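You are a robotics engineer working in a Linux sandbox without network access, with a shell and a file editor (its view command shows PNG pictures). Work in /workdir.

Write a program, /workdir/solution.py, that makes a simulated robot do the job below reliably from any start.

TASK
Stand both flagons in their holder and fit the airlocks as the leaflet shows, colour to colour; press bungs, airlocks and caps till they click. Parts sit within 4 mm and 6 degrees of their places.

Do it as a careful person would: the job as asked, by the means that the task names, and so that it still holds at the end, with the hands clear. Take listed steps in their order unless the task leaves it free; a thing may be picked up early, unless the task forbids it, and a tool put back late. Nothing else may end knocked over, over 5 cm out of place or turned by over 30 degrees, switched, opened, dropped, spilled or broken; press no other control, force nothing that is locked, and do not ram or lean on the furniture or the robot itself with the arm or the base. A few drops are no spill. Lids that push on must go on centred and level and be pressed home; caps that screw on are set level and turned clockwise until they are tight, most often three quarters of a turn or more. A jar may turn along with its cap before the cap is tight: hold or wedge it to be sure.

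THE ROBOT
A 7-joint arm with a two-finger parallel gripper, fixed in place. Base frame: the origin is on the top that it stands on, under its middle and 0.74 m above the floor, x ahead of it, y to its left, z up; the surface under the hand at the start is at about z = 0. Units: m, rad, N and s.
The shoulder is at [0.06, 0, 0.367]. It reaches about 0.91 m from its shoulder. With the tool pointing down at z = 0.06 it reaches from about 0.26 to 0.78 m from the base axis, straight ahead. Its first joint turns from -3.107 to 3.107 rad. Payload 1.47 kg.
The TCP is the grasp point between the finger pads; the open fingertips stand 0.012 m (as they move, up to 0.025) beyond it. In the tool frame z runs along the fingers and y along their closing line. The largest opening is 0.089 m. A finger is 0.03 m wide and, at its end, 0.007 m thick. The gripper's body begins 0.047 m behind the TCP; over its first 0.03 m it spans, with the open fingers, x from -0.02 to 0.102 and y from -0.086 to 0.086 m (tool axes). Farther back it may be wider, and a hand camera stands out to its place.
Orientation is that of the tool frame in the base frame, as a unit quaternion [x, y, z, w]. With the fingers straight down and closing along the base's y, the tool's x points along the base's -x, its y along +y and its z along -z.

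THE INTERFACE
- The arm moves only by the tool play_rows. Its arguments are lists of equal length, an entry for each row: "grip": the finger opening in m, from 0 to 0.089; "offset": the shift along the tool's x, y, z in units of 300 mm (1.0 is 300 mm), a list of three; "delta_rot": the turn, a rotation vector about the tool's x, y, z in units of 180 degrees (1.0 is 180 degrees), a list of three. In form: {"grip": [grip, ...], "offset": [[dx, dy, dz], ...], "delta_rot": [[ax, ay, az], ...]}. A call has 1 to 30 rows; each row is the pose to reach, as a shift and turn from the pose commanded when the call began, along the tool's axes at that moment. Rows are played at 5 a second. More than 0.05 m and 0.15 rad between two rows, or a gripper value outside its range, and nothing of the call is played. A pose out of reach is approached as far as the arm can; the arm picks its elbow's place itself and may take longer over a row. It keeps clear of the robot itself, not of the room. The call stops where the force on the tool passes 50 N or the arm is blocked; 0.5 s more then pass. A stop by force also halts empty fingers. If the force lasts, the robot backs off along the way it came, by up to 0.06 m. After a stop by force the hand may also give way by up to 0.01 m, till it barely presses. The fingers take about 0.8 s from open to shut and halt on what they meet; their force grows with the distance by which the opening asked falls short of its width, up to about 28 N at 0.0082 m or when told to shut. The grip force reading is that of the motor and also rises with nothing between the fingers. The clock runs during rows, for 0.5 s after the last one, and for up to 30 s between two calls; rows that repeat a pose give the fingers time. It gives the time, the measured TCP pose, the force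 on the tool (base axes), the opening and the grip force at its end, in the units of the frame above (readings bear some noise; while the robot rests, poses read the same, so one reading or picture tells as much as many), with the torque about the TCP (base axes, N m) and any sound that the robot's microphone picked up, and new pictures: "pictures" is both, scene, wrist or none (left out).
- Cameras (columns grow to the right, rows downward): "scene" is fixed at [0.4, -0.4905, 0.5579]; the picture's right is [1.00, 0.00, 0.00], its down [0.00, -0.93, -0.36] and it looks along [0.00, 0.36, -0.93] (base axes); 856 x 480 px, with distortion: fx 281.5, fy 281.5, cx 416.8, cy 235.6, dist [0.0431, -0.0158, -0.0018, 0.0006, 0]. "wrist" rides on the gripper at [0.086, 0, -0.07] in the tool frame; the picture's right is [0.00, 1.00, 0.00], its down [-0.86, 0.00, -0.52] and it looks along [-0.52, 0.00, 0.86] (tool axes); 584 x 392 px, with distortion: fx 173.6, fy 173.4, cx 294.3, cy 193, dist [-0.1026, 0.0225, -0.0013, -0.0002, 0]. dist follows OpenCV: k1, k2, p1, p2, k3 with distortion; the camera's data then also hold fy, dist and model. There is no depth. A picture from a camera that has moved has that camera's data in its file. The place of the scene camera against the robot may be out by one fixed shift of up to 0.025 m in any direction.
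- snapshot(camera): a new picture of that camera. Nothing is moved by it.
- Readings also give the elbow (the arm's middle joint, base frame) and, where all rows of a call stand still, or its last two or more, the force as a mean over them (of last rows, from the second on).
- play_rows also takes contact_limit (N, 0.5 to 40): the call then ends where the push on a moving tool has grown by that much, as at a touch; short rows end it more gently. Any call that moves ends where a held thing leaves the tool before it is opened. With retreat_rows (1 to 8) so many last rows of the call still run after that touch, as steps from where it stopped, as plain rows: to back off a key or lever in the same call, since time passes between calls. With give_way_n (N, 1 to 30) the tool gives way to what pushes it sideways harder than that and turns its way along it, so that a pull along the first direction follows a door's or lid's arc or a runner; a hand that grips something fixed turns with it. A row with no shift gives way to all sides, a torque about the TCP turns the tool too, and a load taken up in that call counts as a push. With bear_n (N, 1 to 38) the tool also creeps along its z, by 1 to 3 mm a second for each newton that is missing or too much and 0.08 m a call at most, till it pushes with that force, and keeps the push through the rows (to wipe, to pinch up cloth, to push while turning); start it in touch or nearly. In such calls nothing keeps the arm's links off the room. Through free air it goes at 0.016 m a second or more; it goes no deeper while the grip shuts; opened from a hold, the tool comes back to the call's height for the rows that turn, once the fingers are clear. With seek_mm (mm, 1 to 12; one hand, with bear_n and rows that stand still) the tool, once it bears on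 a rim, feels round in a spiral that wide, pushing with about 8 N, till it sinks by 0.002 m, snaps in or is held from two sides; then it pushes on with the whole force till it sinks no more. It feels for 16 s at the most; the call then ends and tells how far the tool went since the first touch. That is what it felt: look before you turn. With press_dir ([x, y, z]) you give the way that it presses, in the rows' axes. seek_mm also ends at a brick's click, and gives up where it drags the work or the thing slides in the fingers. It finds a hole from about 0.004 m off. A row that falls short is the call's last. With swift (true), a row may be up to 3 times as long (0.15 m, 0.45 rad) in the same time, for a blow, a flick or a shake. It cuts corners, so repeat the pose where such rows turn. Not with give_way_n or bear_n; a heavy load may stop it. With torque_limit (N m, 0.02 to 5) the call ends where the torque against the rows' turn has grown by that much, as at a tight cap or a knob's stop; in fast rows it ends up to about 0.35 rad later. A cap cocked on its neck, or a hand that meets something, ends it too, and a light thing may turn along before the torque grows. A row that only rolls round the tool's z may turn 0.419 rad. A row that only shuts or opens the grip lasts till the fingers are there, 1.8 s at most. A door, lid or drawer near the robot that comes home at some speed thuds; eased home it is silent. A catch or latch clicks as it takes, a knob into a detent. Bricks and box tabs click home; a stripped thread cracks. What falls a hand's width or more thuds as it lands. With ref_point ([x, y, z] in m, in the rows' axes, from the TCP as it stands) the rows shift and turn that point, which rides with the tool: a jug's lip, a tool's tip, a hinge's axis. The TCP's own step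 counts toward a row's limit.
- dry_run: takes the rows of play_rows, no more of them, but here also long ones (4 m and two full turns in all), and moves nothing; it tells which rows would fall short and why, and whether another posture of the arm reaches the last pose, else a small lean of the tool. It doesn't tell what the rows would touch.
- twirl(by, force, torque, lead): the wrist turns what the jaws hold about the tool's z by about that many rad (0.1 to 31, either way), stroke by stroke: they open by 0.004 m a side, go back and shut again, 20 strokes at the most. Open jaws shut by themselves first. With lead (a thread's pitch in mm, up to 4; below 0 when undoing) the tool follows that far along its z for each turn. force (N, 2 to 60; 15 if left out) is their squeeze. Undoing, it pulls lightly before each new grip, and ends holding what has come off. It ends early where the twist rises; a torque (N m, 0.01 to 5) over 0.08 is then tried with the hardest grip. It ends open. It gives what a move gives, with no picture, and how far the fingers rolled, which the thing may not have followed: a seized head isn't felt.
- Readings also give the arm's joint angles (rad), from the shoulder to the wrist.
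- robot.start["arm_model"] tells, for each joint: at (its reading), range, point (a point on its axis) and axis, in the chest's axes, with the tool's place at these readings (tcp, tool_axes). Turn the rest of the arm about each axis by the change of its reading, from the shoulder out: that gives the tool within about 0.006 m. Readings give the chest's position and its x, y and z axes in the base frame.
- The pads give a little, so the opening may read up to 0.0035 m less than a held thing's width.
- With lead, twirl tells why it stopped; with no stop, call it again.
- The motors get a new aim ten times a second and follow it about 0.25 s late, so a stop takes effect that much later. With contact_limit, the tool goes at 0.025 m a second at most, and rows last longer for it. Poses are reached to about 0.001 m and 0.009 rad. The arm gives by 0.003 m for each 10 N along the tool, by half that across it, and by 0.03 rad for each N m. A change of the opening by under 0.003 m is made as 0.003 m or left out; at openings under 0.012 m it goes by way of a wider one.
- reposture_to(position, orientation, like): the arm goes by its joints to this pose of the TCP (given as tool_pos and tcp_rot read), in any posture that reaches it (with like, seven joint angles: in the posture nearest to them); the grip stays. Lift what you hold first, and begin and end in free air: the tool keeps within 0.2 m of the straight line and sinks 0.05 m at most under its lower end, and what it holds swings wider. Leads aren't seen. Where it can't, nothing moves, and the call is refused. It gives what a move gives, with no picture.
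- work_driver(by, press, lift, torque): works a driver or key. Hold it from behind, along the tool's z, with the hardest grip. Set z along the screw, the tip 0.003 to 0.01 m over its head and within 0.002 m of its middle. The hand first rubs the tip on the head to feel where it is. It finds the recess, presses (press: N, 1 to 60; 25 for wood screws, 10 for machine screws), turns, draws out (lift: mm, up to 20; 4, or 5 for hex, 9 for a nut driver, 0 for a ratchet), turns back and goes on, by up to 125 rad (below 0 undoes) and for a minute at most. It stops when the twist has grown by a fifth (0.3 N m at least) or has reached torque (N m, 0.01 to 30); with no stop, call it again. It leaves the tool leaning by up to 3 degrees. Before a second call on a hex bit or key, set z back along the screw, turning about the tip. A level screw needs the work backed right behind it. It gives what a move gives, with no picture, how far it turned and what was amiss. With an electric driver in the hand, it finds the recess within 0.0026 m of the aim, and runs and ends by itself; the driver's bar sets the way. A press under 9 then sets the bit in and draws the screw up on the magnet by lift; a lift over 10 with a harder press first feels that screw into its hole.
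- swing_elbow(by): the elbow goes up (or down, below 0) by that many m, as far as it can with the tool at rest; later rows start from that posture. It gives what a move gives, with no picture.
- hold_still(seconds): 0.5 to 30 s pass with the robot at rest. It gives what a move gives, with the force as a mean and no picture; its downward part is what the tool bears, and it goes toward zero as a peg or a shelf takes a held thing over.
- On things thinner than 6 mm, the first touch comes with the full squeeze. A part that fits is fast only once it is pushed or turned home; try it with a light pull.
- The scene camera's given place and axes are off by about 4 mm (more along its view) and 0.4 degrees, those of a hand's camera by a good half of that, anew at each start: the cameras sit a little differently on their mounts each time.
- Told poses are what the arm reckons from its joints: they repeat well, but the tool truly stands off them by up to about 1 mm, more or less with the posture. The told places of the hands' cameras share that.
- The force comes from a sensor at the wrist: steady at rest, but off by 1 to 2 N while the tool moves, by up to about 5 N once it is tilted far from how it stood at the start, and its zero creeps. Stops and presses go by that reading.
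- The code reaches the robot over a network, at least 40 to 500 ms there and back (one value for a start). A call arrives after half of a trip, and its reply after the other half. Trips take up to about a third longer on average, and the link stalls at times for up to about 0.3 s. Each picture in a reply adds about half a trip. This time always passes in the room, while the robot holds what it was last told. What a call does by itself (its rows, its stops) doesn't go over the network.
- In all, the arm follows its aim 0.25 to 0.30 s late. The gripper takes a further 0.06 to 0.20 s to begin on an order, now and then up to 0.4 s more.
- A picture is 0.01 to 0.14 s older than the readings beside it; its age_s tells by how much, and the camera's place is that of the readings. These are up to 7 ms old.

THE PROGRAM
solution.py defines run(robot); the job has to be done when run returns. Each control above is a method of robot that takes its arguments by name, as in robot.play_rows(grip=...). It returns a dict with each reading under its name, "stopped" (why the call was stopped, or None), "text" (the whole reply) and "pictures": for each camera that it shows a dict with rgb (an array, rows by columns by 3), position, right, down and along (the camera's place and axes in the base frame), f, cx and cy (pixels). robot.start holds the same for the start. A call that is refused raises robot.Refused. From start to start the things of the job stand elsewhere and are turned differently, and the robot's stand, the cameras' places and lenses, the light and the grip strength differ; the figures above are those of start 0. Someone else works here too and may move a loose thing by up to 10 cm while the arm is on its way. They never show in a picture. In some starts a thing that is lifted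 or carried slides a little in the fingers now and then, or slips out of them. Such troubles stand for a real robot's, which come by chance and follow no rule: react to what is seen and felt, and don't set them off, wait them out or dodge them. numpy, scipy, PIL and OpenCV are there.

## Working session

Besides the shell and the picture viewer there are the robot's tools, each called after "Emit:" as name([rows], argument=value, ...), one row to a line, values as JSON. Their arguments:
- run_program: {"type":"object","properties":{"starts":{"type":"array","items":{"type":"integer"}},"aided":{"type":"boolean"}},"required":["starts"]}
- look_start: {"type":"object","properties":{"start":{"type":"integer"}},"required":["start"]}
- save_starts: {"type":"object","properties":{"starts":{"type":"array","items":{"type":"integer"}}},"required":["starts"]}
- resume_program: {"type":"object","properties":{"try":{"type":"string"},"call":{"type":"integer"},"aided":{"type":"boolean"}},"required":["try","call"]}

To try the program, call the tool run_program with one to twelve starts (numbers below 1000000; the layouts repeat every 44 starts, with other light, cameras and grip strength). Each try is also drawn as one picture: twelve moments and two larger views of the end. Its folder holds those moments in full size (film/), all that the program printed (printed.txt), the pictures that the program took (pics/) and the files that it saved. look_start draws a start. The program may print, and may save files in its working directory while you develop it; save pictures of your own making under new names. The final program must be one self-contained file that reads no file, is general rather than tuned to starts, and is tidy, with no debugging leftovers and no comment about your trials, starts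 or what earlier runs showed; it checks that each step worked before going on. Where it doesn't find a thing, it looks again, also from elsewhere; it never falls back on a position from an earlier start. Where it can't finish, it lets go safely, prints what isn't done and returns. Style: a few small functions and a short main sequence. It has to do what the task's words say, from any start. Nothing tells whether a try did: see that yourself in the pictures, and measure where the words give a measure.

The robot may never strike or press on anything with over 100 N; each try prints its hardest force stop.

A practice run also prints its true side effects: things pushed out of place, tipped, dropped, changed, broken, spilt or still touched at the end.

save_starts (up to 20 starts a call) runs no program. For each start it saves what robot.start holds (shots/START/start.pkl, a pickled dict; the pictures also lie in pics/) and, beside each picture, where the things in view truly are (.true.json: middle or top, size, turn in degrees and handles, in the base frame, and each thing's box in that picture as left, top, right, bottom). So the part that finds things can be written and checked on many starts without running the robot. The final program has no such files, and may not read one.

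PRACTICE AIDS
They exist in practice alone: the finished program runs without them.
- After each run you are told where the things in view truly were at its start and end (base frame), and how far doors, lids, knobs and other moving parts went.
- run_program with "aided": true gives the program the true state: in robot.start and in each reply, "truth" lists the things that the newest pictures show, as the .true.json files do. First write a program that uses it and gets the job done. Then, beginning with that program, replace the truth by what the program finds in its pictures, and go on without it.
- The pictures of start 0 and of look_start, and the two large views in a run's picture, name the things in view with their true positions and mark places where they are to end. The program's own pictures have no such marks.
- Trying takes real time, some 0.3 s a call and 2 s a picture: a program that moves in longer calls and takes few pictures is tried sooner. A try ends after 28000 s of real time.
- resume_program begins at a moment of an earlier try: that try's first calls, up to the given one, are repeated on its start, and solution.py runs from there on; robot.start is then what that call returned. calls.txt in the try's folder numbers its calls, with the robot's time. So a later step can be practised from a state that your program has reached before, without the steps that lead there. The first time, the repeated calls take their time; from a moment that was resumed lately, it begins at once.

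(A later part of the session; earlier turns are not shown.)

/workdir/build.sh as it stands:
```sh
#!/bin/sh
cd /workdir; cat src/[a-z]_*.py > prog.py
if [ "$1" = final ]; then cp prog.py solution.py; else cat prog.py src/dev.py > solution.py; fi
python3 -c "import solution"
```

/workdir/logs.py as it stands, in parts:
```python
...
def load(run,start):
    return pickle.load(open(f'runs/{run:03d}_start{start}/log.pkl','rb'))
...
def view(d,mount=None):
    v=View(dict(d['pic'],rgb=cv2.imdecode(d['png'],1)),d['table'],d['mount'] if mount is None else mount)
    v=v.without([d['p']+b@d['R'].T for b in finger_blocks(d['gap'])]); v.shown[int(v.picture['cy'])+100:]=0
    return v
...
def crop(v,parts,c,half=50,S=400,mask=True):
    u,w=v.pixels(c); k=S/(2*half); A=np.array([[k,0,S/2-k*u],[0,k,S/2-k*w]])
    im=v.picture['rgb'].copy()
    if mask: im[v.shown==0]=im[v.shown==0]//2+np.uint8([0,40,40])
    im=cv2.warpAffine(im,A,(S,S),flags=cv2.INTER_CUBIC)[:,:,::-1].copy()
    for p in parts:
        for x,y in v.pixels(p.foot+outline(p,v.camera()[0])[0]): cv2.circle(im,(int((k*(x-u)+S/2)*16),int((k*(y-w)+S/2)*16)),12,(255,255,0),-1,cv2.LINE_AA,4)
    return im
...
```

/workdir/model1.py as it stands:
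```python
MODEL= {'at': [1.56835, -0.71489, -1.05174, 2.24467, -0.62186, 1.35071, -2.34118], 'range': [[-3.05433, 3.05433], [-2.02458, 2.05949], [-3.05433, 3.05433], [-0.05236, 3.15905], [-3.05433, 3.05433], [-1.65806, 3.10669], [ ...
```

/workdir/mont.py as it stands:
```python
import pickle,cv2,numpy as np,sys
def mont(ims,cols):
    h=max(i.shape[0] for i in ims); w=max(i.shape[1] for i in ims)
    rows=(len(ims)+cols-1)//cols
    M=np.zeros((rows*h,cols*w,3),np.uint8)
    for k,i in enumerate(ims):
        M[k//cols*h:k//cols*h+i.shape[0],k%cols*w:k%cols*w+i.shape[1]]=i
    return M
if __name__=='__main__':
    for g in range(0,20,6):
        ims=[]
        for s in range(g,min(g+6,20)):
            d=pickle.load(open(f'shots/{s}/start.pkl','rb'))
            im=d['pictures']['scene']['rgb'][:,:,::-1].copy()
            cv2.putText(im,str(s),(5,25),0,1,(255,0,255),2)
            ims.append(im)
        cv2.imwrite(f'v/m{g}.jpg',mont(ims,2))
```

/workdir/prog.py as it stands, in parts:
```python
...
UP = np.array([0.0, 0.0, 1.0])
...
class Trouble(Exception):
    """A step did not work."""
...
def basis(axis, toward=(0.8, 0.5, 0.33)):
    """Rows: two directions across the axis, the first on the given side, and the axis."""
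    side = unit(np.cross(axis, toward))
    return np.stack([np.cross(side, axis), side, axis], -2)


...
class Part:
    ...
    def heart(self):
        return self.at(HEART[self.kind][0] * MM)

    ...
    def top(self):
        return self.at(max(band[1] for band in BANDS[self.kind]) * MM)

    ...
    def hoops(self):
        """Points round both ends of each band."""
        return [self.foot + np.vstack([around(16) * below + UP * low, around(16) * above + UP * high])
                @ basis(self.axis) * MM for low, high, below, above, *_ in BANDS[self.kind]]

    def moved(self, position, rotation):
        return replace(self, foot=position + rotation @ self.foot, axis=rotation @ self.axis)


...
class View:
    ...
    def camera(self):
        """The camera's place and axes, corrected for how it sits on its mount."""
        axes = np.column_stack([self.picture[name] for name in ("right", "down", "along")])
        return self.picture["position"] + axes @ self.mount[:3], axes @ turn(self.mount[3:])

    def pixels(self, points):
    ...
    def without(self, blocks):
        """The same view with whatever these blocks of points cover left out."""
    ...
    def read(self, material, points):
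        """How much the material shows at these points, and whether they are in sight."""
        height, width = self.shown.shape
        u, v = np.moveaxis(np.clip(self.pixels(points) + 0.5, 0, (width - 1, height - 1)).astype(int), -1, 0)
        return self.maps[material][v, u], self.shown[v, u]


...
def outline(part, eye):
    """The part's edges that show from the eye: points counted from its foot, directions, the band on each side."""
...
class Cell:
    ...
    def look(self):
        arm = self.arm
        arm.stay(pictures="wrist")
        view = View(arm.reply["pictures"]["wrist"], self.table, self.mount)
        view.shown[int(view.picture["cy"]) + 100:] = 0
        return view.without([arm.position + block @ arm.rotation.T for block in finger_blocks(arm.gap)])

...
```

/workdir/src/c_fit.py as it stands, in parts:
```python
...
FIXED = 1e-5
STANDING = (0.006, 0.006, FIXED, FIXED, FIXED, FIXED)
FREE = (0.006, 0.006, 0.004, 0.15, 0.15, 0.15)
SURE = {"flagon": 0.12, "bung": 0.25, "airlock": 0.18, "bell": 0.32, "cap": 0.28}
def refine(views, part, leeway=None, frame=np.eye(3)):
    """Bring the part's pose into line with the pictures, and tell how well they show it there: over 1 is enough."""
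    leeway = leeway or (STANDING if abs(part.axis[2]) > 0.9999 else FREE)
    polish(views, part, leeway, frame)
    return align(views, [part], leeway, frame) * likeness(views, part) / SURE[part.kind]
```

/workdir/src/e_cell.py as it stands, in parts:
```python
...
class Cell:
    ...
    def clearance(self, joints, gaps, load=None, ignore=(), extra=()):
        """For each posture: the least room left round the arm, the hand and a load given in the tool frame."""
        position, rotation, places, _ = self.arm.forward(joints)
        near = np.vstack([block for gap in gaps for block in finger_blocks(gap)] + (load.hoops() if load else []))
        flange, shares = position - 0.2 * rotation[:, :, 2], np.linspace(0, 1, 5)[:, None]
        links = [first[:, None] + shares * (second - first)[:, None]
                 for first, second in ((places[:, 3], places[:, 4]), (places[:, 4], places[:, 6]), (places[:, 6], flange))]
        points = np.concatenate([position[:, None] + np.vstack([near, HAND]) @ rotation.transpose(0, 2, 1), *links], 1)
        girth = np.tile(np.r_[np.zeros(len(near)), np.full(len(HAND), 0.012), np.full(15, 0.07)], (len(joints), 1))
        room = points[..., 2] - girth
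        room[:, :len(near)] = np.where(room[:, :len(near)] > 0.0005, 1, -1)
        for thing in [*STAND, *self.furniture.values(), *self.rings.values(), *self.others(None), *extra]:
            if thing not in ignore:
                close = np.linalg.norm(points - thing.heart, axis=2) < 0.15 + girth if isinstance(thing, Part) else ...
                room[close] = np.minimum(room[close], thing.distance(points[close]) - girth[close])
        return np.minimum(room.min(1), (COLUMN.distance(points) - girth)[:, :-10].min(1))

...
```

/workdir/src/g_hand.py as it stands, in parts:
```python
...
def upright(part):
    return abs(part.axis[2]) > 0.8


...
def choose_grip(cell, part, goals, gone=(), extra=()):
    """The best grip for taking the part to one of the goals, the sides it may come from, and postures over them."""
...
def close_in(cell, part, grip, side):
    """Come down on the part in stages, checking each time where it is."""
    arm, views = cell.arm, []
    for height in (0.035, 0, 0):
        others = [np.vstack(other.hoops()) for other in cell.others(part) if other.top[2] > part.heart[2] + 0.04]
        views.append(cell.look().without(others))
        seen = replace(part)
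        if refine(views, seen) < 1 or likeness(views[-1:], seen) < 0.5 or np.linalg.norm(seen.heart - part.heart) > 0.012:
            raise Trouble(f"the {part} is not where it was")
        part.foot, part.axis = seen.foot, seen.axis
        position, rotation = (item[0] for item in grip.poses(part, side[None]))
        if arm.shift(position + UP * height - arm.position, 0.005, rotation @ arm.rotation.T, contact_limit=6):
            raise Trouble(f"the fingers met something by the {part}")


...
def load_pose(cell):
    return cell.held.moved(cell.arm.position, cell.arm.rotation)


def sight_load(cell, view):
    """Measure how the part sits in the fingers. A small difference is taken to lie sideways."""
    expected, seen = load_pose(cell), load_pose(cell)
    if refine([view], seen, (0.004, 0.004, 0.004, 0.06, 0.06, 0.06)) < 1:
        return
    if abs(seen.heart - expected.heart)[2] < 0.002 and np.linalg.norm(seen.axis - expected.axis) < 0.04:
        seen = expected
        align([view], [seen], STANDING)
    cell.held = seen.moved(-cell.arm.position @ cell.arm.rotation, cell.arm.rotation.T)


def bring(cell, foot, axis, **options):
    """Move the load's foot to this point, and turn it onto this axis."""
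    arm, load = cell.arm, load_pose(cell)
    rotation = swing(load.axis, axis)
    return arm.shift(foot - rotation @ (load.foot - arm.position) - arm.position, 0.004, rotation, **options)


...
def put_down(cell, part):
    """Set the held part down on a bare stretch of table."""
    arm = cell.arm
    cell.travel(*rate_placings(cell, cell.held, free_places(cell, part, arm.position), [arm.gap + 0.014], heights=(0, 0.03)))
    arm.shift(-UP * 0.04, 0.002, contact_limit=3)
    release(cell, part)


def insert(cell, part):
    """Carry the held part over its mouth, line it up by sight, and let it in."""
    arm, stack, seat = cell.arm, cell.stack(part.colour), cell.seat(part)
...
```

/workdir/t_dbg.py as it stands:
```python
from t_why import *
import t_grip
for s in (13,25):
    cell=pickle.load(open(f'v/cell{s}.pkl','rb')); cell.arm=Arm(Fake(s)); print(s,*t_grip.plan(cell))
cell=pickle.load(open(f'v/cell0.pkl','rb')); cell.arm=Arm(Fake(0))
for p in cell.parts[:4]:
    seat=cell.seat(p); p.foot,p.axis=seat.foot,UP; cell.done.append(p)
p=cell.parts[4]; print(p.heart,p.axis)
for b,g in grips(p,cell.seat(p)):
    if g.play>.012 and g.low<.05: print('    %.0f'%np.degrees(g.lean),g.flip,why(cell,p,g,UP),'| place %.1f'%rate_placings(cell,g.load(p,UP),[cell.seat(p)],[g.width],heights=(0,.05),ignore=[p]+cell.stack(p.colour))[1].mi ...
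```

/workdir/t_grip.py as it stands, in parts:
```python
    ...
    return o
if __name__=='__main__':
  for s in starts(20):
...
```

```bash
cd /workdir && python3 - <<'EOF'
e=open('src/e_cell.py').read()
e=e.replace('''((places[:, 3], places[:, 4]), (places[:, 4], places[:, 6]), (places[:, 6], flange))]''','''((flange, places[:, 6]), (places[:, 6], places[:, 4]), (places[:, 4], places[:, 3]))]''')
open('src/e_cell.py','w').write(e)
EOF
./build.sh; timeout 500 python3 -u t_dbg.py; python3 -c "
from model1 import *
import model1; m=[v for k,v in vars(model1).items() if isinstance(v,dict) and 'range' in v][0]; print(m)"
```

```text
13 [yai:0+@-12/10] [rai:60+@40/1] | yai:60+@40/0 rai:60+@40/0
25 [rai:90-@-4/0] | [yai:120-@40/1] yai:60+@40/2 rai:60-@40/1
[ 0.303 -0.164  0.018] [-0.139  0.99   0.001]
    60 1 ok | place 0.3
    60 -1 IK h0 miss 0.000 j7 | place 0.3
    45 1 table/col -2 | place 0.2
    45 -1 IK h0 miss 0.000 j7 | place 0.3
    75 1 ok | place 0.4
    75 -1 ok | place 0.4
    90 1 ok | place 0.4
    90 -1 ok | place 0.4
{'__name__': 'builtins', '__doc__': "Built-in functions, types, exceptions, and other objects.\n\nThis module provides direct access to all 'built-in'\nidentifiers of Python; for example, builtins.len is\nthe full name for the built-in function len().\n\nThis module is not normally accessed explicitly by most\napplications, but can be useful in modules that provide\nobjects with the same name as a built-in value, but in\nwhich the built-in of that name is also needed.", '__package__': '', '__loader__': <class '_frozen_importlib.BuiltinImporter'>, '__spec__': ModuleSpec(name='builtins', loader=<class '_frozen_importlib.BuiltinImporter'>, origin='built-in'), '__build_class__': <built-in function __build_class__>, '__import__': <built-in function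 __import__>, 'abs': <built-in function abs>, 'all': <built-in function all>, 'any': <built-in function any>, 'ascii': <built-in function ascii>, 'bin': <built-in function bin>, 'breakpoint': <built-in function breakpoint>, 'callable': <built-in function callable>, 'chr': <built-in function chr>, 'compile': <built-in function compile>, 'delattr': <built-in function delattr>, 'dir': <built-in function dir>, 'divmod': <built-in function divmod>, 'eval': <built-in function eval>, 'exec': <built-in function exec>, 'format': <built-in function format>, 'getattr': <built-in function getattr>, 'globals': <built-in function globals>, 'hasattr': <built-in function hasattr>, 'hash': <built-in function hash>, 'hex': <built-in function hex>, 'id': <built-in function id>, 'input': <built-in function input>, 'isinstance': <built-in function isinstance>, 'issubclass': <built-in function issubclass>, 'iter': <built-in function iter>, 'aiter': <built-in function aiter>, 'len': <built-in function len>, 'locals': <built-in function locals>, 'max': <built-in function max>, 'min': <built-in function min>, 'next': <built-in function next>, 'anext': <built-in function anext>, 'oct': <built-in function oct>, 'ord': <built-in function ord>, 'pow': <built-in function pow>, 'print': <built-in function print>, 'repr': <built-in function repr>, 'round': <built-in function round>, 'setattr': <built-in function setattr>, 'sorted': <built-in function sorted>, 'sum': <built-in function sum>, 'vars': <built-in function vars>, 'None': None, 'Ellipsis': Ellipsis, 'NotImplemented': NotImplemented, 'False': False, 'True': True, 'bool': <class 'bool'>, 'memoryview': <class 'memoryview'>, 'bytearray': <class 'bytearray'>, 'bytes': <class 'bytes'>, 'classmethod': <class 'classmethod'>, 'complex': <class 'complex'>,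 'dict': <class 'dict'>, 'enumerate': <class 'enumerate'>, 'filter': <class 'filter'>, 'float': <class 'float'>, 'frozenset': <class 'frozenset'>, 'property': <class 'property'>, 'int': <class 'int'>, 'list': <class 'list'>, 'map': <class 'map'>, 'object': <class 'object'>, 'range': <class 'range'>, 'reversed': <class 'reversed'>, 'set': <class 'set'>, 'slice': <class 'slice'>, 'staticmethod': <class 'staticmethod'>, 'str': <class 'str'>, 'super': <class 'super'>, 'tuple': <class 'tuple'>, 'type': <class 'type'>, 'zip': <class 'zip'>, '__debug__': True, 'BaseException': <class 'BaseException'>, 'BaseExceptionGroup': <class 'BaseExceptionGroup'>, 'Exception': <class 'Exception'>, 'GeneratorExit': <class 'GeneratorExit'>, 'KeyboardInterrupt': <class 'KeyboardInterrupt'>, 'SystemExit': <class 'SystemExit'>, 'ArithmeticError': <class 'ArithmeticError'>, 'AssertionError': <class 'AssertionError'>, 'AttributeError': <class 'AttributeError'>, 'BufferError': <class 'BufferError'>, 'EOFError': <class 'EOFError'>, 'ImportError': <class 'ImportError'>, 'LookupError': <class 'LookupError'>, 'MemoryError': <class 'MemoryError'>, 'NameError': <class 'NameError'>, 'OSError': <class 'OSError'>, 'ReferenceError': <class 'ReferenceError'>, 'RuntimeError': <class 'RuntimeError'>, 'StopAsyncIteration': <class 'StopAsyncIteration'>, 'StopIteration': <class 'StopIteration'>, 'SyntaxError': <class 'SyntaxError'>, 'SystemError': <class 'SystemError'>, 'TypeError': <class 'TypeError'>, 'ValueError': <class 'ValueError'>, 'Warning': <class 'Warning'>, 'FloatingPointError': <class 'FloatingPointError'>, 'OverflowError': <class 'OverflowError'>, 'ZeroDivisionError': <class 'ZeroDivisionError'>, 'BytesWarning': <class 'BytesWarning'>, 'DeprecationWarning': <class 'DeprecationWarning'>, 'EncodingWarning':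 <class 'EncodingWarning'>, 'FutureWarning': <class 'FutureWarning'>, 'ImportWarning': <class 'ImportWarning'>, 'PendingDeprecationWarning': <class 'PendingDeprecationWarning'>, 'ResourceWarning': <class 'ResourceWarning'>, 'RuntimeWarning': <class 'RuntimeWarning'>, 'SyntaxWarning': <class 'SyntaxWarning'>, 'UnicodeWarning': <class 'UnicodeWarning'>, 'UserWarning': <class 'UserWarning'>, 'BlockingIOError': <class 'BlockingIOError'>, 'ChildProcessError': <class 'ChildProcessError'>, 'ConnectionError': <class 'ConnectionError'>, 'FileExistsError': <class 'FileExistsError'>, 'FileNotFoundError': <class 'FileNotFoundError'>, 'InterruptedError': <class 'InterruptedError'>, 'IsADirectoryError': <class 'IsADirectoryError'>, 'NotADirectoryError': <class 'NotADirectoryError'>, 'PermissionError': <class 'PermissionError'>, 'ProcessLookupError': <class 'ProcessLookupError'>, 'TimeoutError': <class 'TimeoutError'>, 'IndentationError': <class 'IndentationError'>, '_IncompleteInputError': <class '_IncompleteInputError'>, 'IndexError': <class 'IndexError'>, 'KeyError': <class 'KeyError'>, 'ModuleNotFoundError': <class 'ModuleNotFoundError'>, 'NotImplementedError': <class 'NotImplementedError'>, 'PythonFinalizationError': <class 'PythonFinalizationError'>, 'RecursionError': <class 'RecursionError'>, 'UnboundLocalError': <class 'UnboundLocalError'>, 'UnicodeError': <class 'UnicodeError'>, 'BrokenPipeError': <class 'BrokenPipeError'>, 'ConnectionAbortedError': <class 'ConnectionAbortedError'>, 'ConnectionRefusedError': <class 'ConnectionRefusedError'>, 'ConnectionResetError': <class 'ConnectionResetError'>, 'TabError': <class 'TabError'>, 'UnicodeDecodeError': <class 'UnicodeDecodeError'>, 'UnicodeEncodeError': <class 'UnicodeEncodeError'>, 'UnicodeTranslateError': <class 'UnicodeTranslateError'>,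 'ExceptionGroup': <class 'ExceptionGroup'>, 'EnvironmentError': <class 'OSError'>, 'IOError': <class 'OSError'>, 'open': <built-in function open>, 'quit': Use quit() or Ctrl-D (i.e. EOF) to exit, 'exit': Use exit() or Ctrl-D (i.e. EOF) to exit, 'copyright': Copyright (c) 2001-2024 Python Software Foundation.
All Rights Reserved.

Copyright (c) 2000 BeOpen.com.
All Rights Reserved.

Copyright (c) 1995-2001 Corporation for National Research Initiatives.
All Rights Reserved.

Copyright (c) 1991-1995 Stichting Mathematisch Centrum, Amsterdam.
All Rights Reserved., 'credits': Thanks to CWI, CNRI, BeOpen, Zope Corporation, the Python Software
Foundation, and a cast of thousands for supporting Python
development.  See www.python.org for more information., 'license': Type license() to see the full license text, 'help': Type help() for interactive help, or help(object) for help about object.}
```

Emit:
run_program(starts=[1], aided=true)

```text
start 1: the program crashed; ended at 122 s after 55 calls; force stops 0; side effects: none; picture: runs/021_start1/film.png
truly, at the start (base frame, m): flower brew flagon middle [0.326, 0.065, 0.068], turned -130.0 degrees; airlock bell middle [0.65, -0.234, 0.016], turned -179.0 degrees; root brew flagon middle [0.563, -0.448, 0.068], turned 35.0 degrees; airlock bell middle [0.467, -0.086, 0.016], turned 64.0 degrees; yellow bung middle [0.62, -0.165, 0.014], turned -82.0 degrees; yellow airlock middle [0.515, -0.363, 0.017], turned -179.0 degrees; yellow airlock cap middle [0.508, -0.157, 0.006], turned 74.0 degrees; red bung middle [0.543, -0.044, 0.014], turned -126.0 degrees; red airlock middle [0.419, -0.458, 0.017], turned 25.0 degrees; red airlock cap middle [0.262, -0.244, 0.006], turned -139.0 degrees
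truly, at the end (base frame, m): flower brew flagon middle [0.48, -0.257, 0.08], turned -130.0 degrees; airlock bell middle [0.65, -0.234, 0.016], turned -179.0 degrees; root brew flagon middle [0.563, -0.448, 0.068], turned 35.0 degrees; airlock bell middle [0.467, -0.086, 0.016], turned 64.0 degrees; yellow bung middle [0.62, -0.165, 0.014], turned -82.0 degrees; yellow airlock middle [0.515, -0.363, 0.017], turned -179.0 degrees; yellow airlock cap middle [0.508, -0.157, 0.006], turned 74.0 degrees; red bung middle [0.543, -0.044, 0.014], turned -126.0 degrees; red airlock middle [0.419, -0.458, 0.017], turned 25.0 degrees; red airlock cap middle [0.262, -0.244, 0.006], turned -139.0 degrees; leaf blotter middle [0.675, -0.516, 0.016], turned -135.0 degrees; short slatted rest middle [0.706, -0.546, 0.007], turned 135.0 degrees; corrugated card middle [0.736, -0.576, 0.016], turned -135.0 degrees; airlock block middle [0.349, -0.302, 0.017], turned 135.0 degrees; airlock leaflet middle [0.184, -0.432, 0.133], turned 134.0 degrees; wing nut middle [0.787, -0.705, 0.009], turned 150.0 degrees
Traceback (most recent call last):
  File "solution.py", line 1131, in run
    try: _run(robot)
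         ~~~~^^^^^^^
  File "solution.py", line 1074, in run
    fit(cell, part)
    ~~~^^^^^^^^^^^^
  File "solution.py", line 1059, in fit
    pick(cell, part, [cell.seat(part)])
    ~~~~^^^^^^^^^^^^^^^^^^^^^^^^^^^^^^^
  File "solution.py", line 1117, in _g
    try: r=f(*a,**k)
           ~^^^^^^^^
  File "solution.py", line 926, in pick
    close_in(cell, part, grip, side)
    ~~~~~~~~^^^^^^^^^^^^^^^^^^^^^^^^
  File "solution.py", line 911, in close_in
    raise Trouble(f"the {part} is not where it was")
<run_path>.Trouble: the red flagon is not where it was
```

```bash
cd /workdir && wc -l src/*.py; grep -v "travel\|^LOOK [0-8] " runs/021_start1/trace.txt | cut -c1-200; cat > show.py <<'EOF'
"show.py run start idx... : looks with overlays of known parts / held"
from logs import *
import sys
run,s=int(sys.argv[1]),int(sys.argv[2]); L=load(run,s); ims=[]
for i in map(int,sys.argv[3:]):
    d=L[i]; v=view(d); P=[Part(**p) for p in d['parts'] if p['foot'] is not None]
    if d['held']: P.append(Part(**d['held']).moved(d['p'],d['R']))
    im=v.picture['rgb'].copy(); k=1.4
    im=cv2.resize(im[:330,:,::-1],None,fx=k,fy=k,interpolation=cv2.INTER_CUBIC)
    for p in P:
        try: O=v.pixels(p.foot+outline(p,v.camera()[0])[0][::2])
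        except Exception: continue
        for x,y in O: cv2.circle(im,(int(((x+.5)*k-.5)*16),int(((y+.5)*k-.5)*16)),10,(255,255,0),-1,cv2.LINE_AA,4)
    cv2.putText(im,f"{i} {d['tag'][0]}",(5,20),0,.6,(255,0,255),2); ims.append(im)
cv2.imwrite('v/a.jpg',mont(ims,2),[cv2.IMWRITE_JPEG_QUALITY,90])
EOF
python3 show.py 21 1 9 11 12 13 14 -1
```

```text
  160 src/a_shapes.py
  170 src/b_vision.py
  110 src/c_fit.py
   93 src/d_arm.py
   60 src/dev.py
  131 src/e_cell.py
  144 src/f_find.py
  228 src/g_hand.py
   38 src/z_main.py
 1134 total
  1 shift find_holder p [433.2 100.9 379.5] F [ 0.3 -0.3 -0.2] gap 88.8 
refine red flagon n8 2.5 foot [ 565.4 -448.    -0. ] tilt 0.0 err [ 2.4 -0.  -0.5] truetilt 0
refine red flagon n8 2.5 foot [ 565.4 -448.     0. ] tilt 0.0 err [ 2.4  0.  -0.5] truetilt 0
refine yellow flagon n8 4.7 foot [327.6  64.8   0. ] tilt 0.0 err [ 1.6 -0.2 -0.5] truetilt 0
refine yellow flagon n8 4.7 foot [327.6  64.8  -0. ] tilt 0.0 err [ 1.6 -0.2 -0.5] truetilt 0
refine yellow flagon n8 4.7 foot [327.6  64.8  -0. ] tilt 0.0 err [ 1.6 -0.2 -0.5] truetilt 0
refine red airlock n8 3.6 foot [ 454.7 -443.5   17.5] tilt 90.2 err [ 1.8 -0.3  0.3] truetilt 90
refine red airlock n8 3.5 foot [ 454.7 -443.6   17.3] tilt 89.8 err [ 1.7 -0.3  0.5] truetilt 90
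refine yellow airlock n8 4.3 foot [ 479.5 -363.1   17.3] tilt 89.6 err [ 1.5 -0.   0.6] truetilt 90
refine red bung n8 3.1 foot [544.4 -43.9  -0. ] tilt 0.0 err [ 1.4  0.1 -0.5] truetilt 0
refine yellow bung n8 3.3 foot [ 622.2 -164.9    0. ] tilt 0.0 err [ 2.2  0.1 -0.5] truetilt 0
refine red bell n8 1.8 foot [469.2 -85.9  -0. ] tilt 0.0 err [ 2.2  0.1 -0. ] truetilt 0
refine red bell n8 1.7 foot [ 651.4 -233.6   -0. ] tilt 0.0 err [ 1.4  0.4 -0. ] truetilt 0
refine yellow bell n8 1.7 foot [ 651.4 -233.6   -0. ] tilt 0.0 err [ 1.4  0.4 -0. ] truetilt 0
refine red cap n8 2.5 foot [ 263.3 -243.9    0. ] tilt 0.0 err [ 1.3  0.1 -0.5] truetilt 0
refine yellow cap n8 2.7 foot [ 509.4 -156.7   -0. ] tilt 0.0 err [ 1.4  0.3 -0.5] truetilt 0
choose_grip yellow bung lean 0 flip 1 low 0.016 play 0.022 cost 0.2
choose_grip red bung lean 0 flip 1 low 0.016 play 0.022 cost 0.1
choose_grip yellow airlock lean 75 flip -1 low 0.054 play 0.022 cost 2.4
choose_grip yellow bell lean 0 flip 1 low 0.02 play 0.022 cost 0.2
choose_grip red bell lean 15 flip -1 low 0.02 play 0.022 cost 0.3
choose_grip yellow cap lean 30 flip -1 low 0.002 play 0.022 cost 0.5
choose_grip red cap lean 0 flip 1 low 0.002 play 0.022 cost 1.3
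choose_grip yellow flagon lean 15 flip -1 low 0.108 play 0.022 cost 1.0
choose_grip yellow flagon lean 15 flip -1 low 0.108 play 0.022 cost 1.0
  32 stay grip p [ 415.7 -174.5  266.3] F [ 0.   0.1 -0.1] gap 62.1 
LOOK 9 close_in pick
refine yellow flagon n1 3.2 foot [327.1  64.4   0. ] tilt 0.0 err [ 1.1 -0.6 -0.5] truetilt 0
  36 shift close_in p [328.2  64.8 170.1] F [ 0.2 -0.1  0.1] gap 62.1 
LOOK 10 close_in pick
refine yellow flagon n2 4.2 foot [327.1  64.2   0. ] tilt 0.0 err [ 1.1 -0.8 -0.5] truetilt 0
  38 shift close_in p [328.9  65.  134.4] F [-0.2 -0.2  0. ] gap 62.1 
LOOK 11 close_in pick
refine yellow flagon n3 4.0 foot [327.2  64.2   0. ] tilt 0.0 err [ 1.2 -0.8 -0.5] truetilt 0
  40 shift close_in p [328.9  65.1 134.6] F [-0.1 -0.1  0. ] gap 62.1 
  41 stay grip p [328.8  65.3 134.9] F [-0.1  0.3  0.1] gap 38.9 
  42 shift pick p [328.8  64.9 185.1] F [ 0.2 -0.2 -4.8] gap 38.9 
pick yellow flagon ok
LOOK 12 insert fit
refine yellow flagon n1 2.4 foot [ 489.  -254.7   71.3] tilt 0.2 err [6.8 3.3 5.8] truetilt 0
sight_load [ 489.  -254.7   71.3] [-0.2  0.1 57.3] err [6.8 3.3 5.8] truetilt 0
  46 shift bring p [ 477.2 -259.3  164.8] F [ 0.1 -0.4 -4.6] gap 38.9 
  47 shift insert p [ 479.1 -259.5  161.9] F [ 1.2  0.  -3. ] gap 38.9 stopped in row 7: the force on the tool changed by as much as was asked; the commanded pose now lies on the row's line, as far al
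  48 stay insert p [ 480.3 -259.4  147.9] F [ 0.7 -0.4 -2.2] gap 38.9 stopped in row 10: it sank and bears again, or is held from two sides; the commanded pose is now the measured one the tool went si
  49 stay grip p [ 480.3 -259.4  147.9] F [ 0.1 -0.1  0. ] gap 52.4 
  50 shift release p [ 480.2 -259.5  197.9] F [ 0.  -0.2 -0.1] gap 52.4 
insert yellow flagon ok
LOOK 13 inspect fit
refine yellow flagon n1 2.5 foot [ 480.3 -257.7   12. ] tilt 0.0 err [ 0.3 -0.7 -0.5] truetilt 0
inspect yellow flagon ok
choose_grip red flagon lean 0 flip 1 low 0.108 play 0.022 cost 0.4
choose_grip red flagon lean 0 flip 1 low 0.108 play 0.022 cost 0.4
  52 stay grip p [ 480.2 -259.7  197.6] F [ 0.  -0.3  0.1] gap 61.6 
LOOK 14 close_in pick
refine red flagon n1 1.6 foot [ 564.3 -447.4    0. ] tilt 0.0 err [ 1.3  0.6 -0.5] truetilt 0
!! pick the red flagon is not where it was
real 140 cpu 36
```

View /workdir/v/a.jpg

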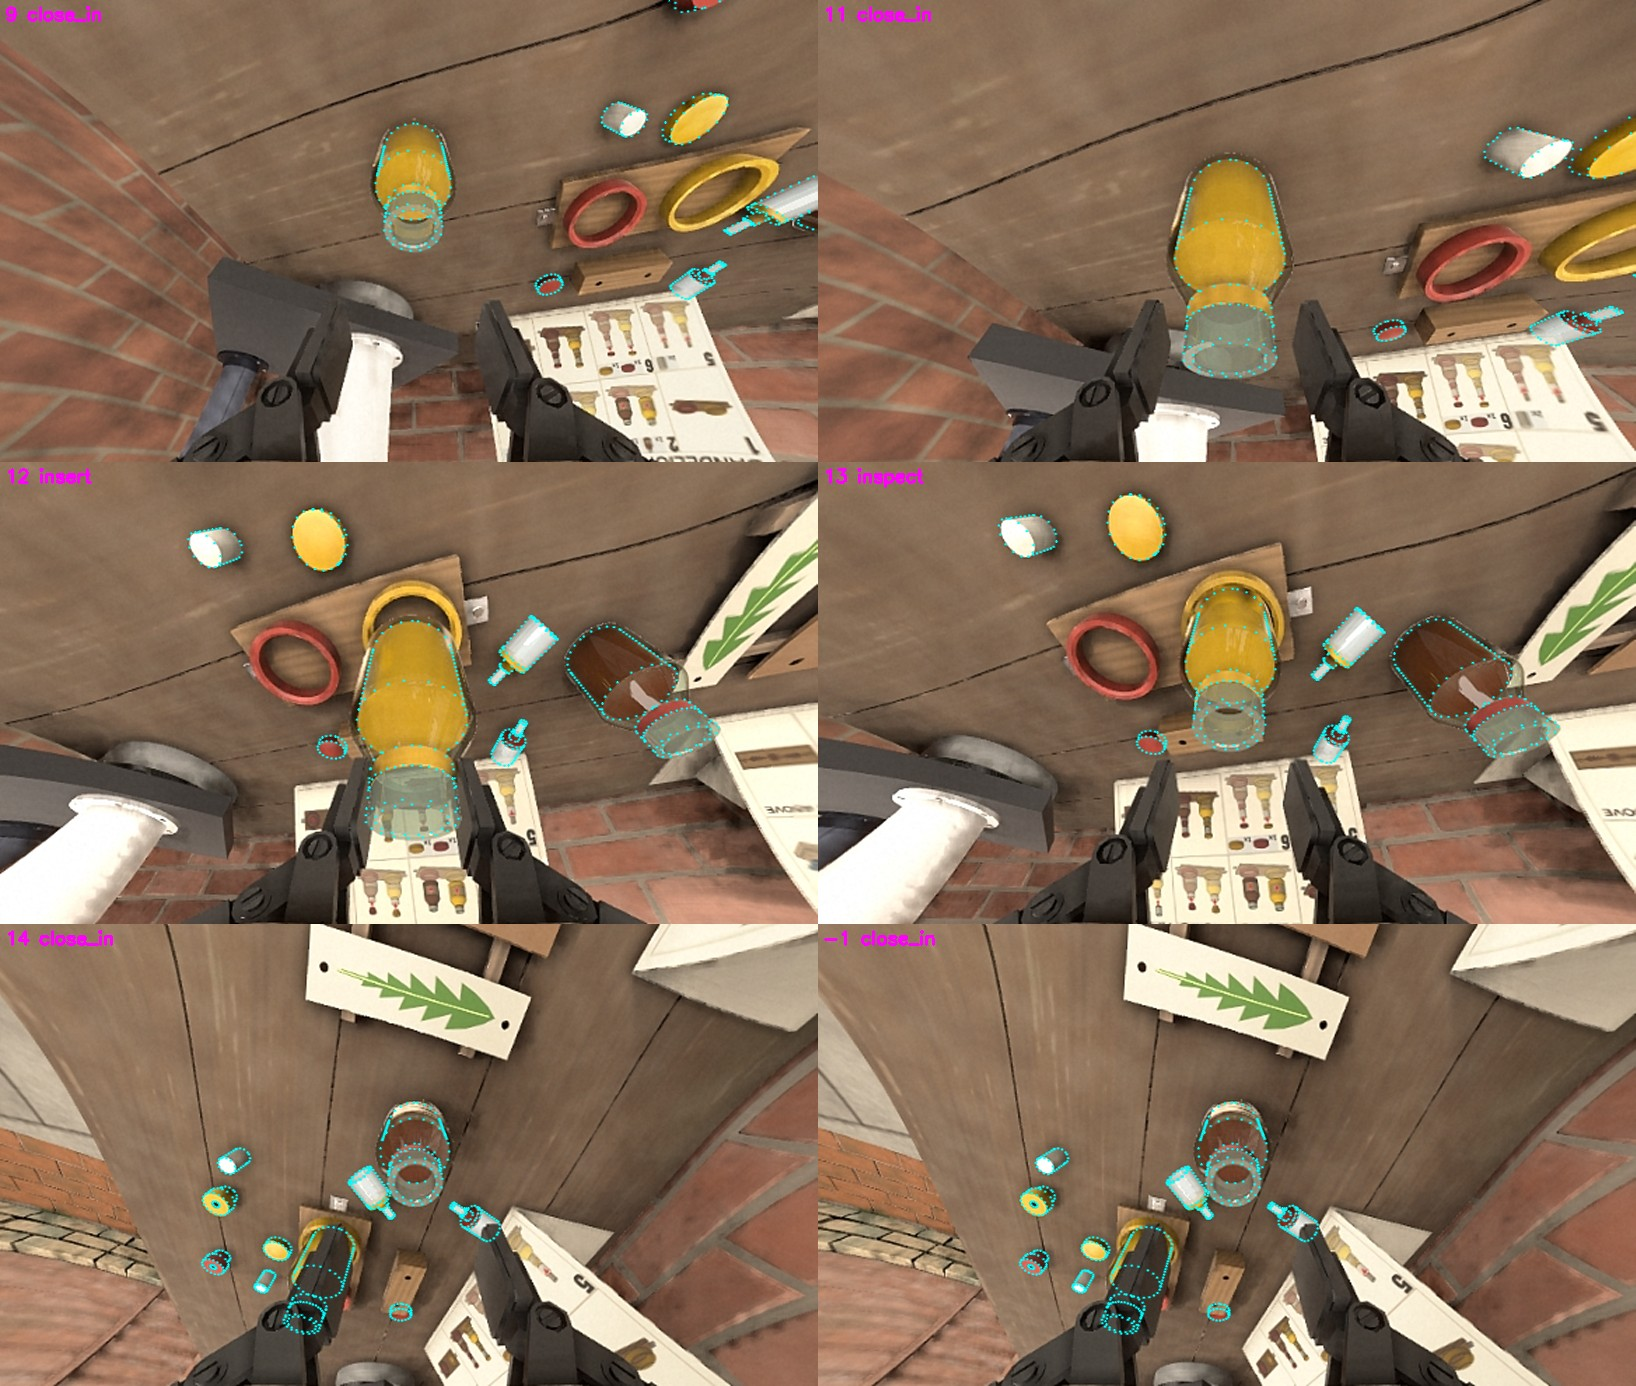

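```bash
cd /workdir && python3 - <<'EOF'
c=open('src/c_fit.py').read()
c=c.replace('''FREE = (0.006''','''LYING = (0.006, 0.006, FIXED, 0.15, 0.15, FIXED)
FREE = (0.006''')
open('src/c_fit.py','w').write(c)
g=open('src/g_hand.py').read()
old=g[g.index('    arm, views = cell.arm, []'):g.index('        part.foot, part.axis = seen.foot, seen.axis')]
g=g.replace(old,'''    arm = cell.arm
    for height in (0.035, 0, 0):
        others = [np.vstack(other.hoops()) for other in cell.others(part) if other.top[2] > part.heart[2] + 0.04]
        seen = replace(part)
        if (refine([cell.look().without(others)], seen, STANDING if upright(part) else LYING) < 1
                or np.linalg.norm(seen.heart - part.heart) > 0.012):
            raise Trouble(f"the {part} is not where it was")
''')
old=g[g.index('def sight_load'):g.index('def bring')]
g=g.replace(old,'''def sight_load(cell, view):
    """Measure how the part sits in the fingers: it may have slid down, or have swung as well if that fits much better."""
    arm, slid, swung = cell.arm, load_pose(cell), load_pose(cell)
    frame = basis(UP, arm.rotation[:, 1]).T
    score = refine([view], slid, (0.002, FIXED, 0.005, FIXED, FIXED, FIXED), frame)
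    if refine([view], swung, (0.002, 0.004, 0.005, 0.02, 0.12, FIXED), frame) > max(1.3 * score, 1):
        slid = swung
    elif score < 1:
        return
    cell.held = slid.moved(-arm.position @ arm.rotation, arm.rotation.T)


''')
open('src/g_hand.py','w').write(g)
EOF
./build.sh; cat > tr.sh <<'EOF'
#!/bin/sh
# tr.sh run start [from-pattern]: compact trace
f=$(printf "runs/%03d_start%d/trace.txt" $1 $2)
grep -v " reposture \| n[3-9] \|^choose_grip.*XX" $f | sed 's/stopped in row \([0-9]*\): \(.\{28\}\)[^;]*;\? the commanded pose[^.]*/STOP\1 \2/; s/truetilt/tt/; s/  */ /g' | cut -c1-${W:-170}
EOF
chmod +x tr.sh
```

```text
(no output)
```

Emit:
run_program(starts=[1], aided=true)

```text
start 1: the program crashed; ended at 402 s after 216 calls; force stops 0; side effects: none; picture: runs/022_start1/film.png
truly, at the start (base frame, m): flower brew flagon middle [0.326, 0.065, 0.068], turned -130.0 degrees; airlock bell middle [0.65, -0.234, 0.016], turned -179.0 degrees; root brew flagon middle [0.563, -0.448, 0.068], turned 35.0 degrees; airlock bell middle [0.467, -0.086, 0.016], turned 64.0 degrees; yellow bung middle [0.62, -0.165, 0.014], turned -82.0 degrees; yellow airlock middle [0.515, -0.363, 0.017], turned -179.0 degrees; yellow airlock cap middle [0.508, -0.157, 0.006], turned 74.0 degrees; red bung middle [0.543, -0.044, 0.014], turned -126.0 degrees; red airlock middle [0.419, -0.458, 0.017], turned 25.0 degrees; red airlock cap middle [0.262, -0.244, 0.006], turned -139.0 degrees
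truly, at the end (base frame, m): flower brew flagon middle [0.481, -0.257, 0.08], turned -130.0 degrees; airlock bell middle [0.65, -0.234, 0.016], turned -179.0 degrees; root brew flagon middle [0.392, -0.169, 0.08], turned -25.0 degrees; airlock bell middle [0.467, -0.086, 0.016], turned 64.0 degrees; yellow bung middle [0.481, -0.257, 0.147], turned -113.0 degrees; yellow airlock middle [0.481, -0.257, 0.177], turned -105.0 degrees; yellow airlock cap middle [0.508, -0.157, 0.006], turned 74.0 degrees; red bung middle [0.392, -0.169, 0.147], turned -171.0 degrees; red airlock middle [0.392, -0.169, 0.178], turned 73.0 degrees; red airlock cap middle [0.262, -0.244, 0.006], turned -139.0 degrees; airlock block middle [0.349, -0.302, 0.017], turned 135.0 degrees; airlock leaflet middle [0.184, -0.432, 0.133], turned 134.0 degrees
Traceback (most recent call last):
  File "solution.py", line 1133, in run
    try: _run(robot)
         ~~~~^^^^^^^
  File "solution.py", line 1076, in run
    fit(cell, part)
    ~~~^^^^^^^^^^^^
  File "solution.py", line 1065, in fit
    press(cell, part)
    ~~~~~^^^^^^^^^^^^
  File "solution.py", line 1119, in _g
    try: r=f(*a,**k)
           ~^^^^^^^^
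  File "solution.py", line 1023, in press
    inspect(cell, part)
    ~~~~~~~^^^^^^^^^^^^
  File "solution.py", line 1119, in _g
    try: r=f(*a,**k)
           ~^^^^^^^^
  File "solution.py", line 1013, in inspect
    raise Trouble(f"the {part} does not sit in its place")
<run_path>.Trouble: the red airlock does not sit in its place
```

```bash
cd /workdir && ./tr.sh 22 1 | grep -v "close_in p\|stay grip\|shift release\|shift pick\|^choose" | tail -n +12
```

```text
refine yellow flagon n1 4.2 foot [327.3 64. 0. ] tilt 0.0 err [ 1.3 -1. -0.5] tt 0
refine yellow flagon n1 3.4 foot [327.6 64.3 0.1] tilt 0.0 err [ 1.6 -0.7 -0.4] tt 0
pick yellow flagon ok
LOOK 12 insert fit
refine yellow flagon n1 2.2 foot [ 482.6 -257.3 66.3] tilt 0.2 err [ 1.6 -0.6 0.8] tt 1
refine yellow flagon n1 1.4 foot [ 487.5 -258. 72.7] tilt 5.8 err [8.1 5.7 6.9] tt 1
sight_load [ 482.6 -257.3 66.3] [ 0. -0.2 57.3] err [ 1.6 -0.6 0.8] tt 1
 46 shift bring p [ 483. -257.1 169.3] F [ 0. -0.4 -4.6] gap 38.9 
 47 shift insert p [ 483.6 -256.7 147.4] F [ 0.3 0. -2.8] gap 38.9 STOP30 the force on the tool change
insert yellow flagon ok
LOOK 13 inspect fit
refine yellow flagon n1 2.2 foot [ 481.7 -256.7 12. ] tilt 0.0 err [ 0.7 -0.7 -0.5] tt 0
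inspect yellow flagon ok
refine red flagon n1 1.6 foot [ 564.3 -447.5 0. ] tilt 0.0 err [ 1.3 0.5 -0.5] tt 0
refine red flagon n1 1.5 foot [ 563.8 -447.1 0. ] tilt 0.0 err [ 0.8 0.9 -0.5] tt 0
refine red flagon n1 2.1 foot [ 564.7 -447.4 -0. ] tilt 0.0 err [ 1.7 0.6 -0.5] tt 0
pick red flagon ok
LOOK 17 insert fit
refine red flagon n1 0.8 foot [ 391.2 -170.4 67.9] tilt 0.2 err [-3.8 -1.2 0.4] tt 0
refine red flagon n1 1.6 foot [ 395.3 -179.2 71.4] tilt 2.8 err [ 0.6 -6.9 3.8] tt 0
sight_load [ 395.3 -179.2 71.4] [ 0.2 2.8 57.2] err [ 0.6 -6.9 3.8] tt 0
 68 shift bring p [ 393.7 -166.8 161.8] F [ 0.2 -0.2 -4.5] gap 38.9 
 69 shift insert p [ 393.7 -166.9 159.7] F [ 0.2 -0.6 -3.1] gap 38.9 STOP5 the force on the tool change
 70 stay insert p [ 394.8 -171.5 143.6] F [ 0.1 -0.4 -2.9] gap 38.9 STOP10 it sank and bears again, or .0007, -0.0043, -0.0161] stopped in row 10: it sank and bears again
insert red flagon ok
LOOK 18 inspect fit
refine red flagon n1 1.4 foot [ 393.8 -168. 12. ] tilt 0.0 err [ 1.8 1. -0.5] tt 0
inspect red flagon ok
refine yellow bung n1 3.5 foot [ 621.3 -164.3 0. ] tilt 0.0 err [ 1.3 0.7 -0.5] tt 0
refine yellow bung n1 3.2 foot [ 621.2 -164.3 0. ] tilt 0.0 err [ 1.2 0.7 -0.5] tt 0
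refine yellow bung n1 2.4 foot [ 620.9 -163.8 0. ] tilt 0.0 err [ 0.9 1.2 -0.5] tt 0
pick yellow bung ok
LOOK 22 insert fit
refine yellow bung n1 1.3 foot [ 482.7 -256.3 182.3] tilt 0.3 err [ 1.7 1.7 -0.2] tt 1
refine yellow bung n1 2.1 foot [ 482.2 -253. 179.3] tilt 2.6 err [ 0.9 4.4 -3.2] tt 1
sight_load [ 482.2 -253. 179.3] [-1.1 -2.4 57.2] err [ 0.9 4.4 -3.2] tt 1
 91 shift bring p [ 482. -258.7 193.6] F [ 0.1 -0.1 0. ] gap 36.5 
 92 shift insert p [ 482.2 -258.2 186.5] F [0.2 0. 0.7] gap 36.7 STOP15 the force on the tool change
 93 stay insert p [ 481.6 -255.1 174.6] F [0. 0.4 1. ] gap 36.7 STOP10 it sank and bears again, or .0005, 0.0034, -0.0119] stopped in row 10: it sank and bears again, or 
insert yellow bung ok
LOOK 23 inspect press
refine yellow bung n1 2.7 foot [ 481.6 -255. 133. ] tilt 0.0 err [ 0.6 1. -1.5] tt 0
inspect yellow bung ok
 99 shift press p [ 481.1 -254.9 192.7] F [ 0.1 -0.3 0.3] gap 21.6 
 100 stay press p [ 481.3 -255. 193.2] F [ 0. -0.3 0.2] gap 21.6 
 101 shift press p [ 481.3 -255.2 191.2] F [ 0.1 -0.1 0.4] gap 21.6 
 102 shift press p [ 482.3 -254.6 188.5] F [ 0.2 -0.5 0. ] gap 21.6 
 103 shift press p [ 481.8 -255.3 187.6] F [ 0.1 -0.2 0.5] gap 21.6 
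 104 shift press p [ 481.9 -255.3 187.5] F [ 0. -0.4 3.4] gap 21.6 
 105 shift press p [ 482.2 -255.4 187.4] F [-1.1 0.3 7.2] gap 21.6 
 106 shift press p [ 482.2 -255.4 187.4] F [-1.5 0.4 10.1] gap 21.6 
 107 shift press p [ 482.2 -255.3 187.4] F [-1.5 0.3 12.9] gap 21.9 
 108 shift press p [ 482. -255.4 187.3] F [-1. 1.2 15.6] gap 21.6 
 109 shift press p [ 482.1 -255.3 187.3] F [-1.9 0.5 18.6] gap 21.9 
 110 shift press p [ 482. -255.2 187.2] F [-1.6 1.3 21.5] gap 21.9 
 111 shift press p [ 482. -255.2 186.8] F [-1.5 1.4 24.4] gap 22.4 
 112 shift press p [ 481. -255.2 186.2] F [-2.4 0.1 26.4] gap 22.4 heard: snap
 113 shift press p [ 476.2 -251.8 218.7] F [ 0. -0.1 0. ] gap 21.6 
press yellow bung ok
refine red bung n1 3.6 foot [543.6 -43.6 -0. ] tilt 0.0 err [ 0.6 0.4 -0.5] tt 0
refine red bung n1 2.6 foot [543.5 -43.6 -0. ] tilt 0.0 err [ 0.5 0.4 -0.5] tt 0
refine red bung n1 2.2 foot [543.1 -43.3 -0. ] tilt 0.0 err [ 0.1 0.7 -0.5] tt 0
pick red bung ok
LOOK 27 insert fit
refine red bung n1 1.6 foot [ 395.6 -167.5 181.7] tilt 0.2 err [1.6 1.5 0.2] tt 1
refine red bung n1 2.8 foot [ 393.8 -163.3 177.8] tilt 2.3 err [ 0.1 5.2 -3.7] tt 1
sight_load [ 393.8 -163.3 177.8] [ 1. -2. 57.3] err [ 0.1 5.2 -3.7] tt 1
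 129 shift bring p [ 392.8 -171.2 195.5] F [-0.1 0. -0.1] gap 35.9 
 130 shift insert p [ 392.7 -171.4 186.8] F [-0.2 0. 0.5] gap 36.7 STOP16 the force on the tool change
 131 stay insert p [ 392.2 -167.6 174.7] F [-0.1 0.1 0.4] gap 36.7 STOP10 it sank and bears again, or .0006, 0.0036, -0.0122] stopped in row 10: it sank and bears again, 
insert red bung ok
LOOK 28 inspect press
refine red bung n1 3.3 foot [ 393.1 -167.6 133. ] tilt 0.0 err [ 1.1 1.4 -1.5] tt 0
inspect red bung ok
 137 shift press p [ 394. -167.3 192.5] F [-0.1 -0.2 0. ] gap 21.6 
 138 stay press p [ 393.9 -167.2 192.6] F [-0.2 -0.2 0.1] gap 21.6 
 139 shift press p [ 392.3 -167.5 190.8] F [-0.1 -0.3 0. ] gap 21.6 
 140 shift press p [ 393.4 -168. 189.7] F [-0.1 -0.3 0. ] gap 21.6 
 141 shift press p [ 392.6 -167.3 187.1] F [-0.1 -0.3 -0.1] gap 21.6 
 142 shift press p [ 393.9 -168. 187.1] F [-1.6 0.9 5. ] gap 21.6 
 143 shift press p [ 394. -167.9 187. ] F [-2.2 0.8 8.6] gap 21.6 
 144 shift press p [ 393.7 -167.9 187. ] F [-0.9 1. 11.3] gap 21.6 
 145 shift press p [ 393.4 -167.7 185.8] F [-1.5 1.4 13.8] gap 21.9 heard: snap
 146 shift press p [ 390.7 -166.5 229.5] F [-0.2 -0.3 -0.1] gap 21.6 
press red bung ok
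refine yellow airlock n1 4.0 foot [ 479.2 -363.2 17.4] tilt 89.7 err [ 1.2 -0.2 0.6] tt 90
refine yellow airlock n1 3.6 foot [ 479.1 -363.3 17.4] tilt 89.7 err [ 1.1 -0.3 0.6] tt 90
refine yellow airlock n1 2.2 foot [ 479. -362.1 17.3] tilt 89.6 err [1. 0.3 0.6] tt 90
pick yellow airlock ok
LOOK 32 insert fit
refine yellow airlock n1 2.1 foot [ 482.9 -255.6 194.5] tilt 0.1 err [1.9 0.5 0.5] tt 0
refine yellow airlock n1 2.1 foot [ 481.3 -255.4 194.6] tilt 1.5 err [1.2 0.6 0.6] tt 0
sight_load [ 482.9 -255.6 194.5] [ 0.1 0.1 57.3] err [1.9 0.5 0.5] tt 0
 165 shift bring p [ 476.9 -267.2 225.7] F [ 0.7 -0.3 -0.2] gap 34.0 
 166 shift insert p [ 476.8 -267.5 220.3] F [ 1.2 -0.5 -0.2] gap 34.0 STOP9 the force on the tool change
 167 stay insert p [ 478. -268.8 203.5] F [ 0.9 -0.3 0.7] gap 33.5 STOP10 it sank and bears again, or .0007, -0.0009, -0.0161] stopped in row 10: it sank and bears again,
insert yellow airlock ok
LOOK 33 inspect press
refine yellow airlock n1 2.4 foot [ 482.5 -258.1 140. ] tilt 0.0 err [ 1.5 -2.1 -1. ] tt 0
inspect yellow airlock ok
 175 shift press p [ 482.8 -258.1 247.1] F [-0.1 -0.3 0.1] gap 21.6 
 176 stay press p [ 482.9 -258.2 247.3] F [-0.1 -0.2 -0.1] gap 21.6 
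 177 shift press p [ 482. -257.6 244.9] F [0. 0. 0.] gap 21.6 
 178 shift press p [ 482.9 -258.6 242.7] F [-0.1 -0.3 -0.1] gap 21.6 
 179 shift press p [ 482.4 -258. 241.5] F [ 0. -0.3 -0.1] gap 21.6 
 180 shift press p [ 482.9 -258.3 241.3] F [-0.5 0.2 3.7] gap 21.6 
 181 shift press p [ 483. -258.5 241.6] F [-0.7 -0.1 6.6] gap 21.6 
 182 shift press p [ 483.2 -258.6 241.5] F [-0.9 0.2 9.4] gap 21.6 
 183 shift press p [ 483. -258.5 241.5] F [-1. 0.1 12.3] gap 21.9 
 184 shift press p [ 482.8 -258.4 241.4] F [-0.8 0. 15. ] gap 21.9 
 185 shift press p [ 482.8 -258.4 241.3] F [-1.5 0.3 18.1] gap 22.4 
 186 shift press p [ 482.6 -258.3 241.2] F [-1.3 0.1 20.9] gap 22.4 
 187 shift press p [ 482.7 -258.5 241.2] F [-2.7 0.8 24.3] gap 22.7 
 188 shift press p [ 481. -258.5 240.2] F [-5.6 1.3 26.3] gap 18.1 heard: snap
 189 shift press p [ 478.5 -255. 273. ] F [-0.1 -0.1 0. ] gap 22.7 
press yellow airlock ok
refine red airlock n1 3.3 foot [ 454.3 -444. 17.6] tilt 90.1 err [ 1.5 -0.8 0.6] tt 90
refine red airlock n1 3.1 foot [ 454.4 -444.1 17.6] tilt 90.1 err [ 1.5 -0.9 0.6] tt 90
refine red airlock n1 2.6 foot [ 454. -444.4 17.6] tilt 90.1 err [ 1. -1. 0.6] tt 90
pick red airlock ok
LOOK 37 insert fit
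refine red airlock n1 1.7 foot [ 394.9 -168.6 197.2] tilt 0.0 err [ 1.9 -0.6 2.2] tt 0
refine red airlock n1 1.4 foot [ 394.4 -172.3 200.3] tilt 2.8 err [ 1.4 -2.5 5.3] tt 0
sight_load [ 394.9 -168.6 197.2] [ 0. 0. 57.3] err [ 1.9 -0.6 2.2] tt 0
 208 shift bring p [ 394.4 -156.4 217.5] F [ 0.1 -0.1 0. ] gap 33.5 
 209 shift insert p [ 394.6 -157.1 214.4] F [ 0. -0.5 0.1] gap 33.5 STOP6 the force on the tool change
 210 stay insert p [ 395.6 -158.4 196.9] F [ 0. -0.4 3.3] gap 33.5 the tool went since the first touch: [0.0014, -0.0016, -0.0178]
insert red airlock ok
LOOK 38 inspect press
refine red airlock n1 0.2 foot [ 382.3 -163.5 140. ] tilt 0.0 err [-9.7 5.5 -1. ] tt 0
!! inspect the red airlock does not sit in its place
!! press the red airlock does not sit in its place
real 453 cpu 44
```

```bash
cd /workdir && cat > zoom.py <<'EOF'
"zoom.py run start idx... : crops around current part with overlays"
from logs import *
import sys
def current(d):
    if d['held']: return Part(**d['held']).moved(d['p'],d['R'])
    P=[Part(**p) for p in d['parts'] if p['foot'] is not None]
    return min(P,key=lambda p:np.linalg.norm(p.top-d['p']))
if __name__=='__main__':
    run,s=int(sys.argv[1]),int(sys.argv[2]); L=load(run,s); ims=[]
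    for i in map(int,sys.argv[3:]):
        d=L[i]; v=view(d); p=current(d); im=crop(v,[p],p.heart,85,510); cv2.putText(im,f"{i} {d['tag'][0]}",(5,20),0,.6,(255,0,255),2); ims.append(im)
    cv2.imwrite('v/a.jpg',mont(ims,3),[cv2.IMWRITE_JPEG_QUALITY,90])
EOF
python3 zoom.py 22 1 17 22 27 31 32 33 36 37 38
```

```text
(no output)
```

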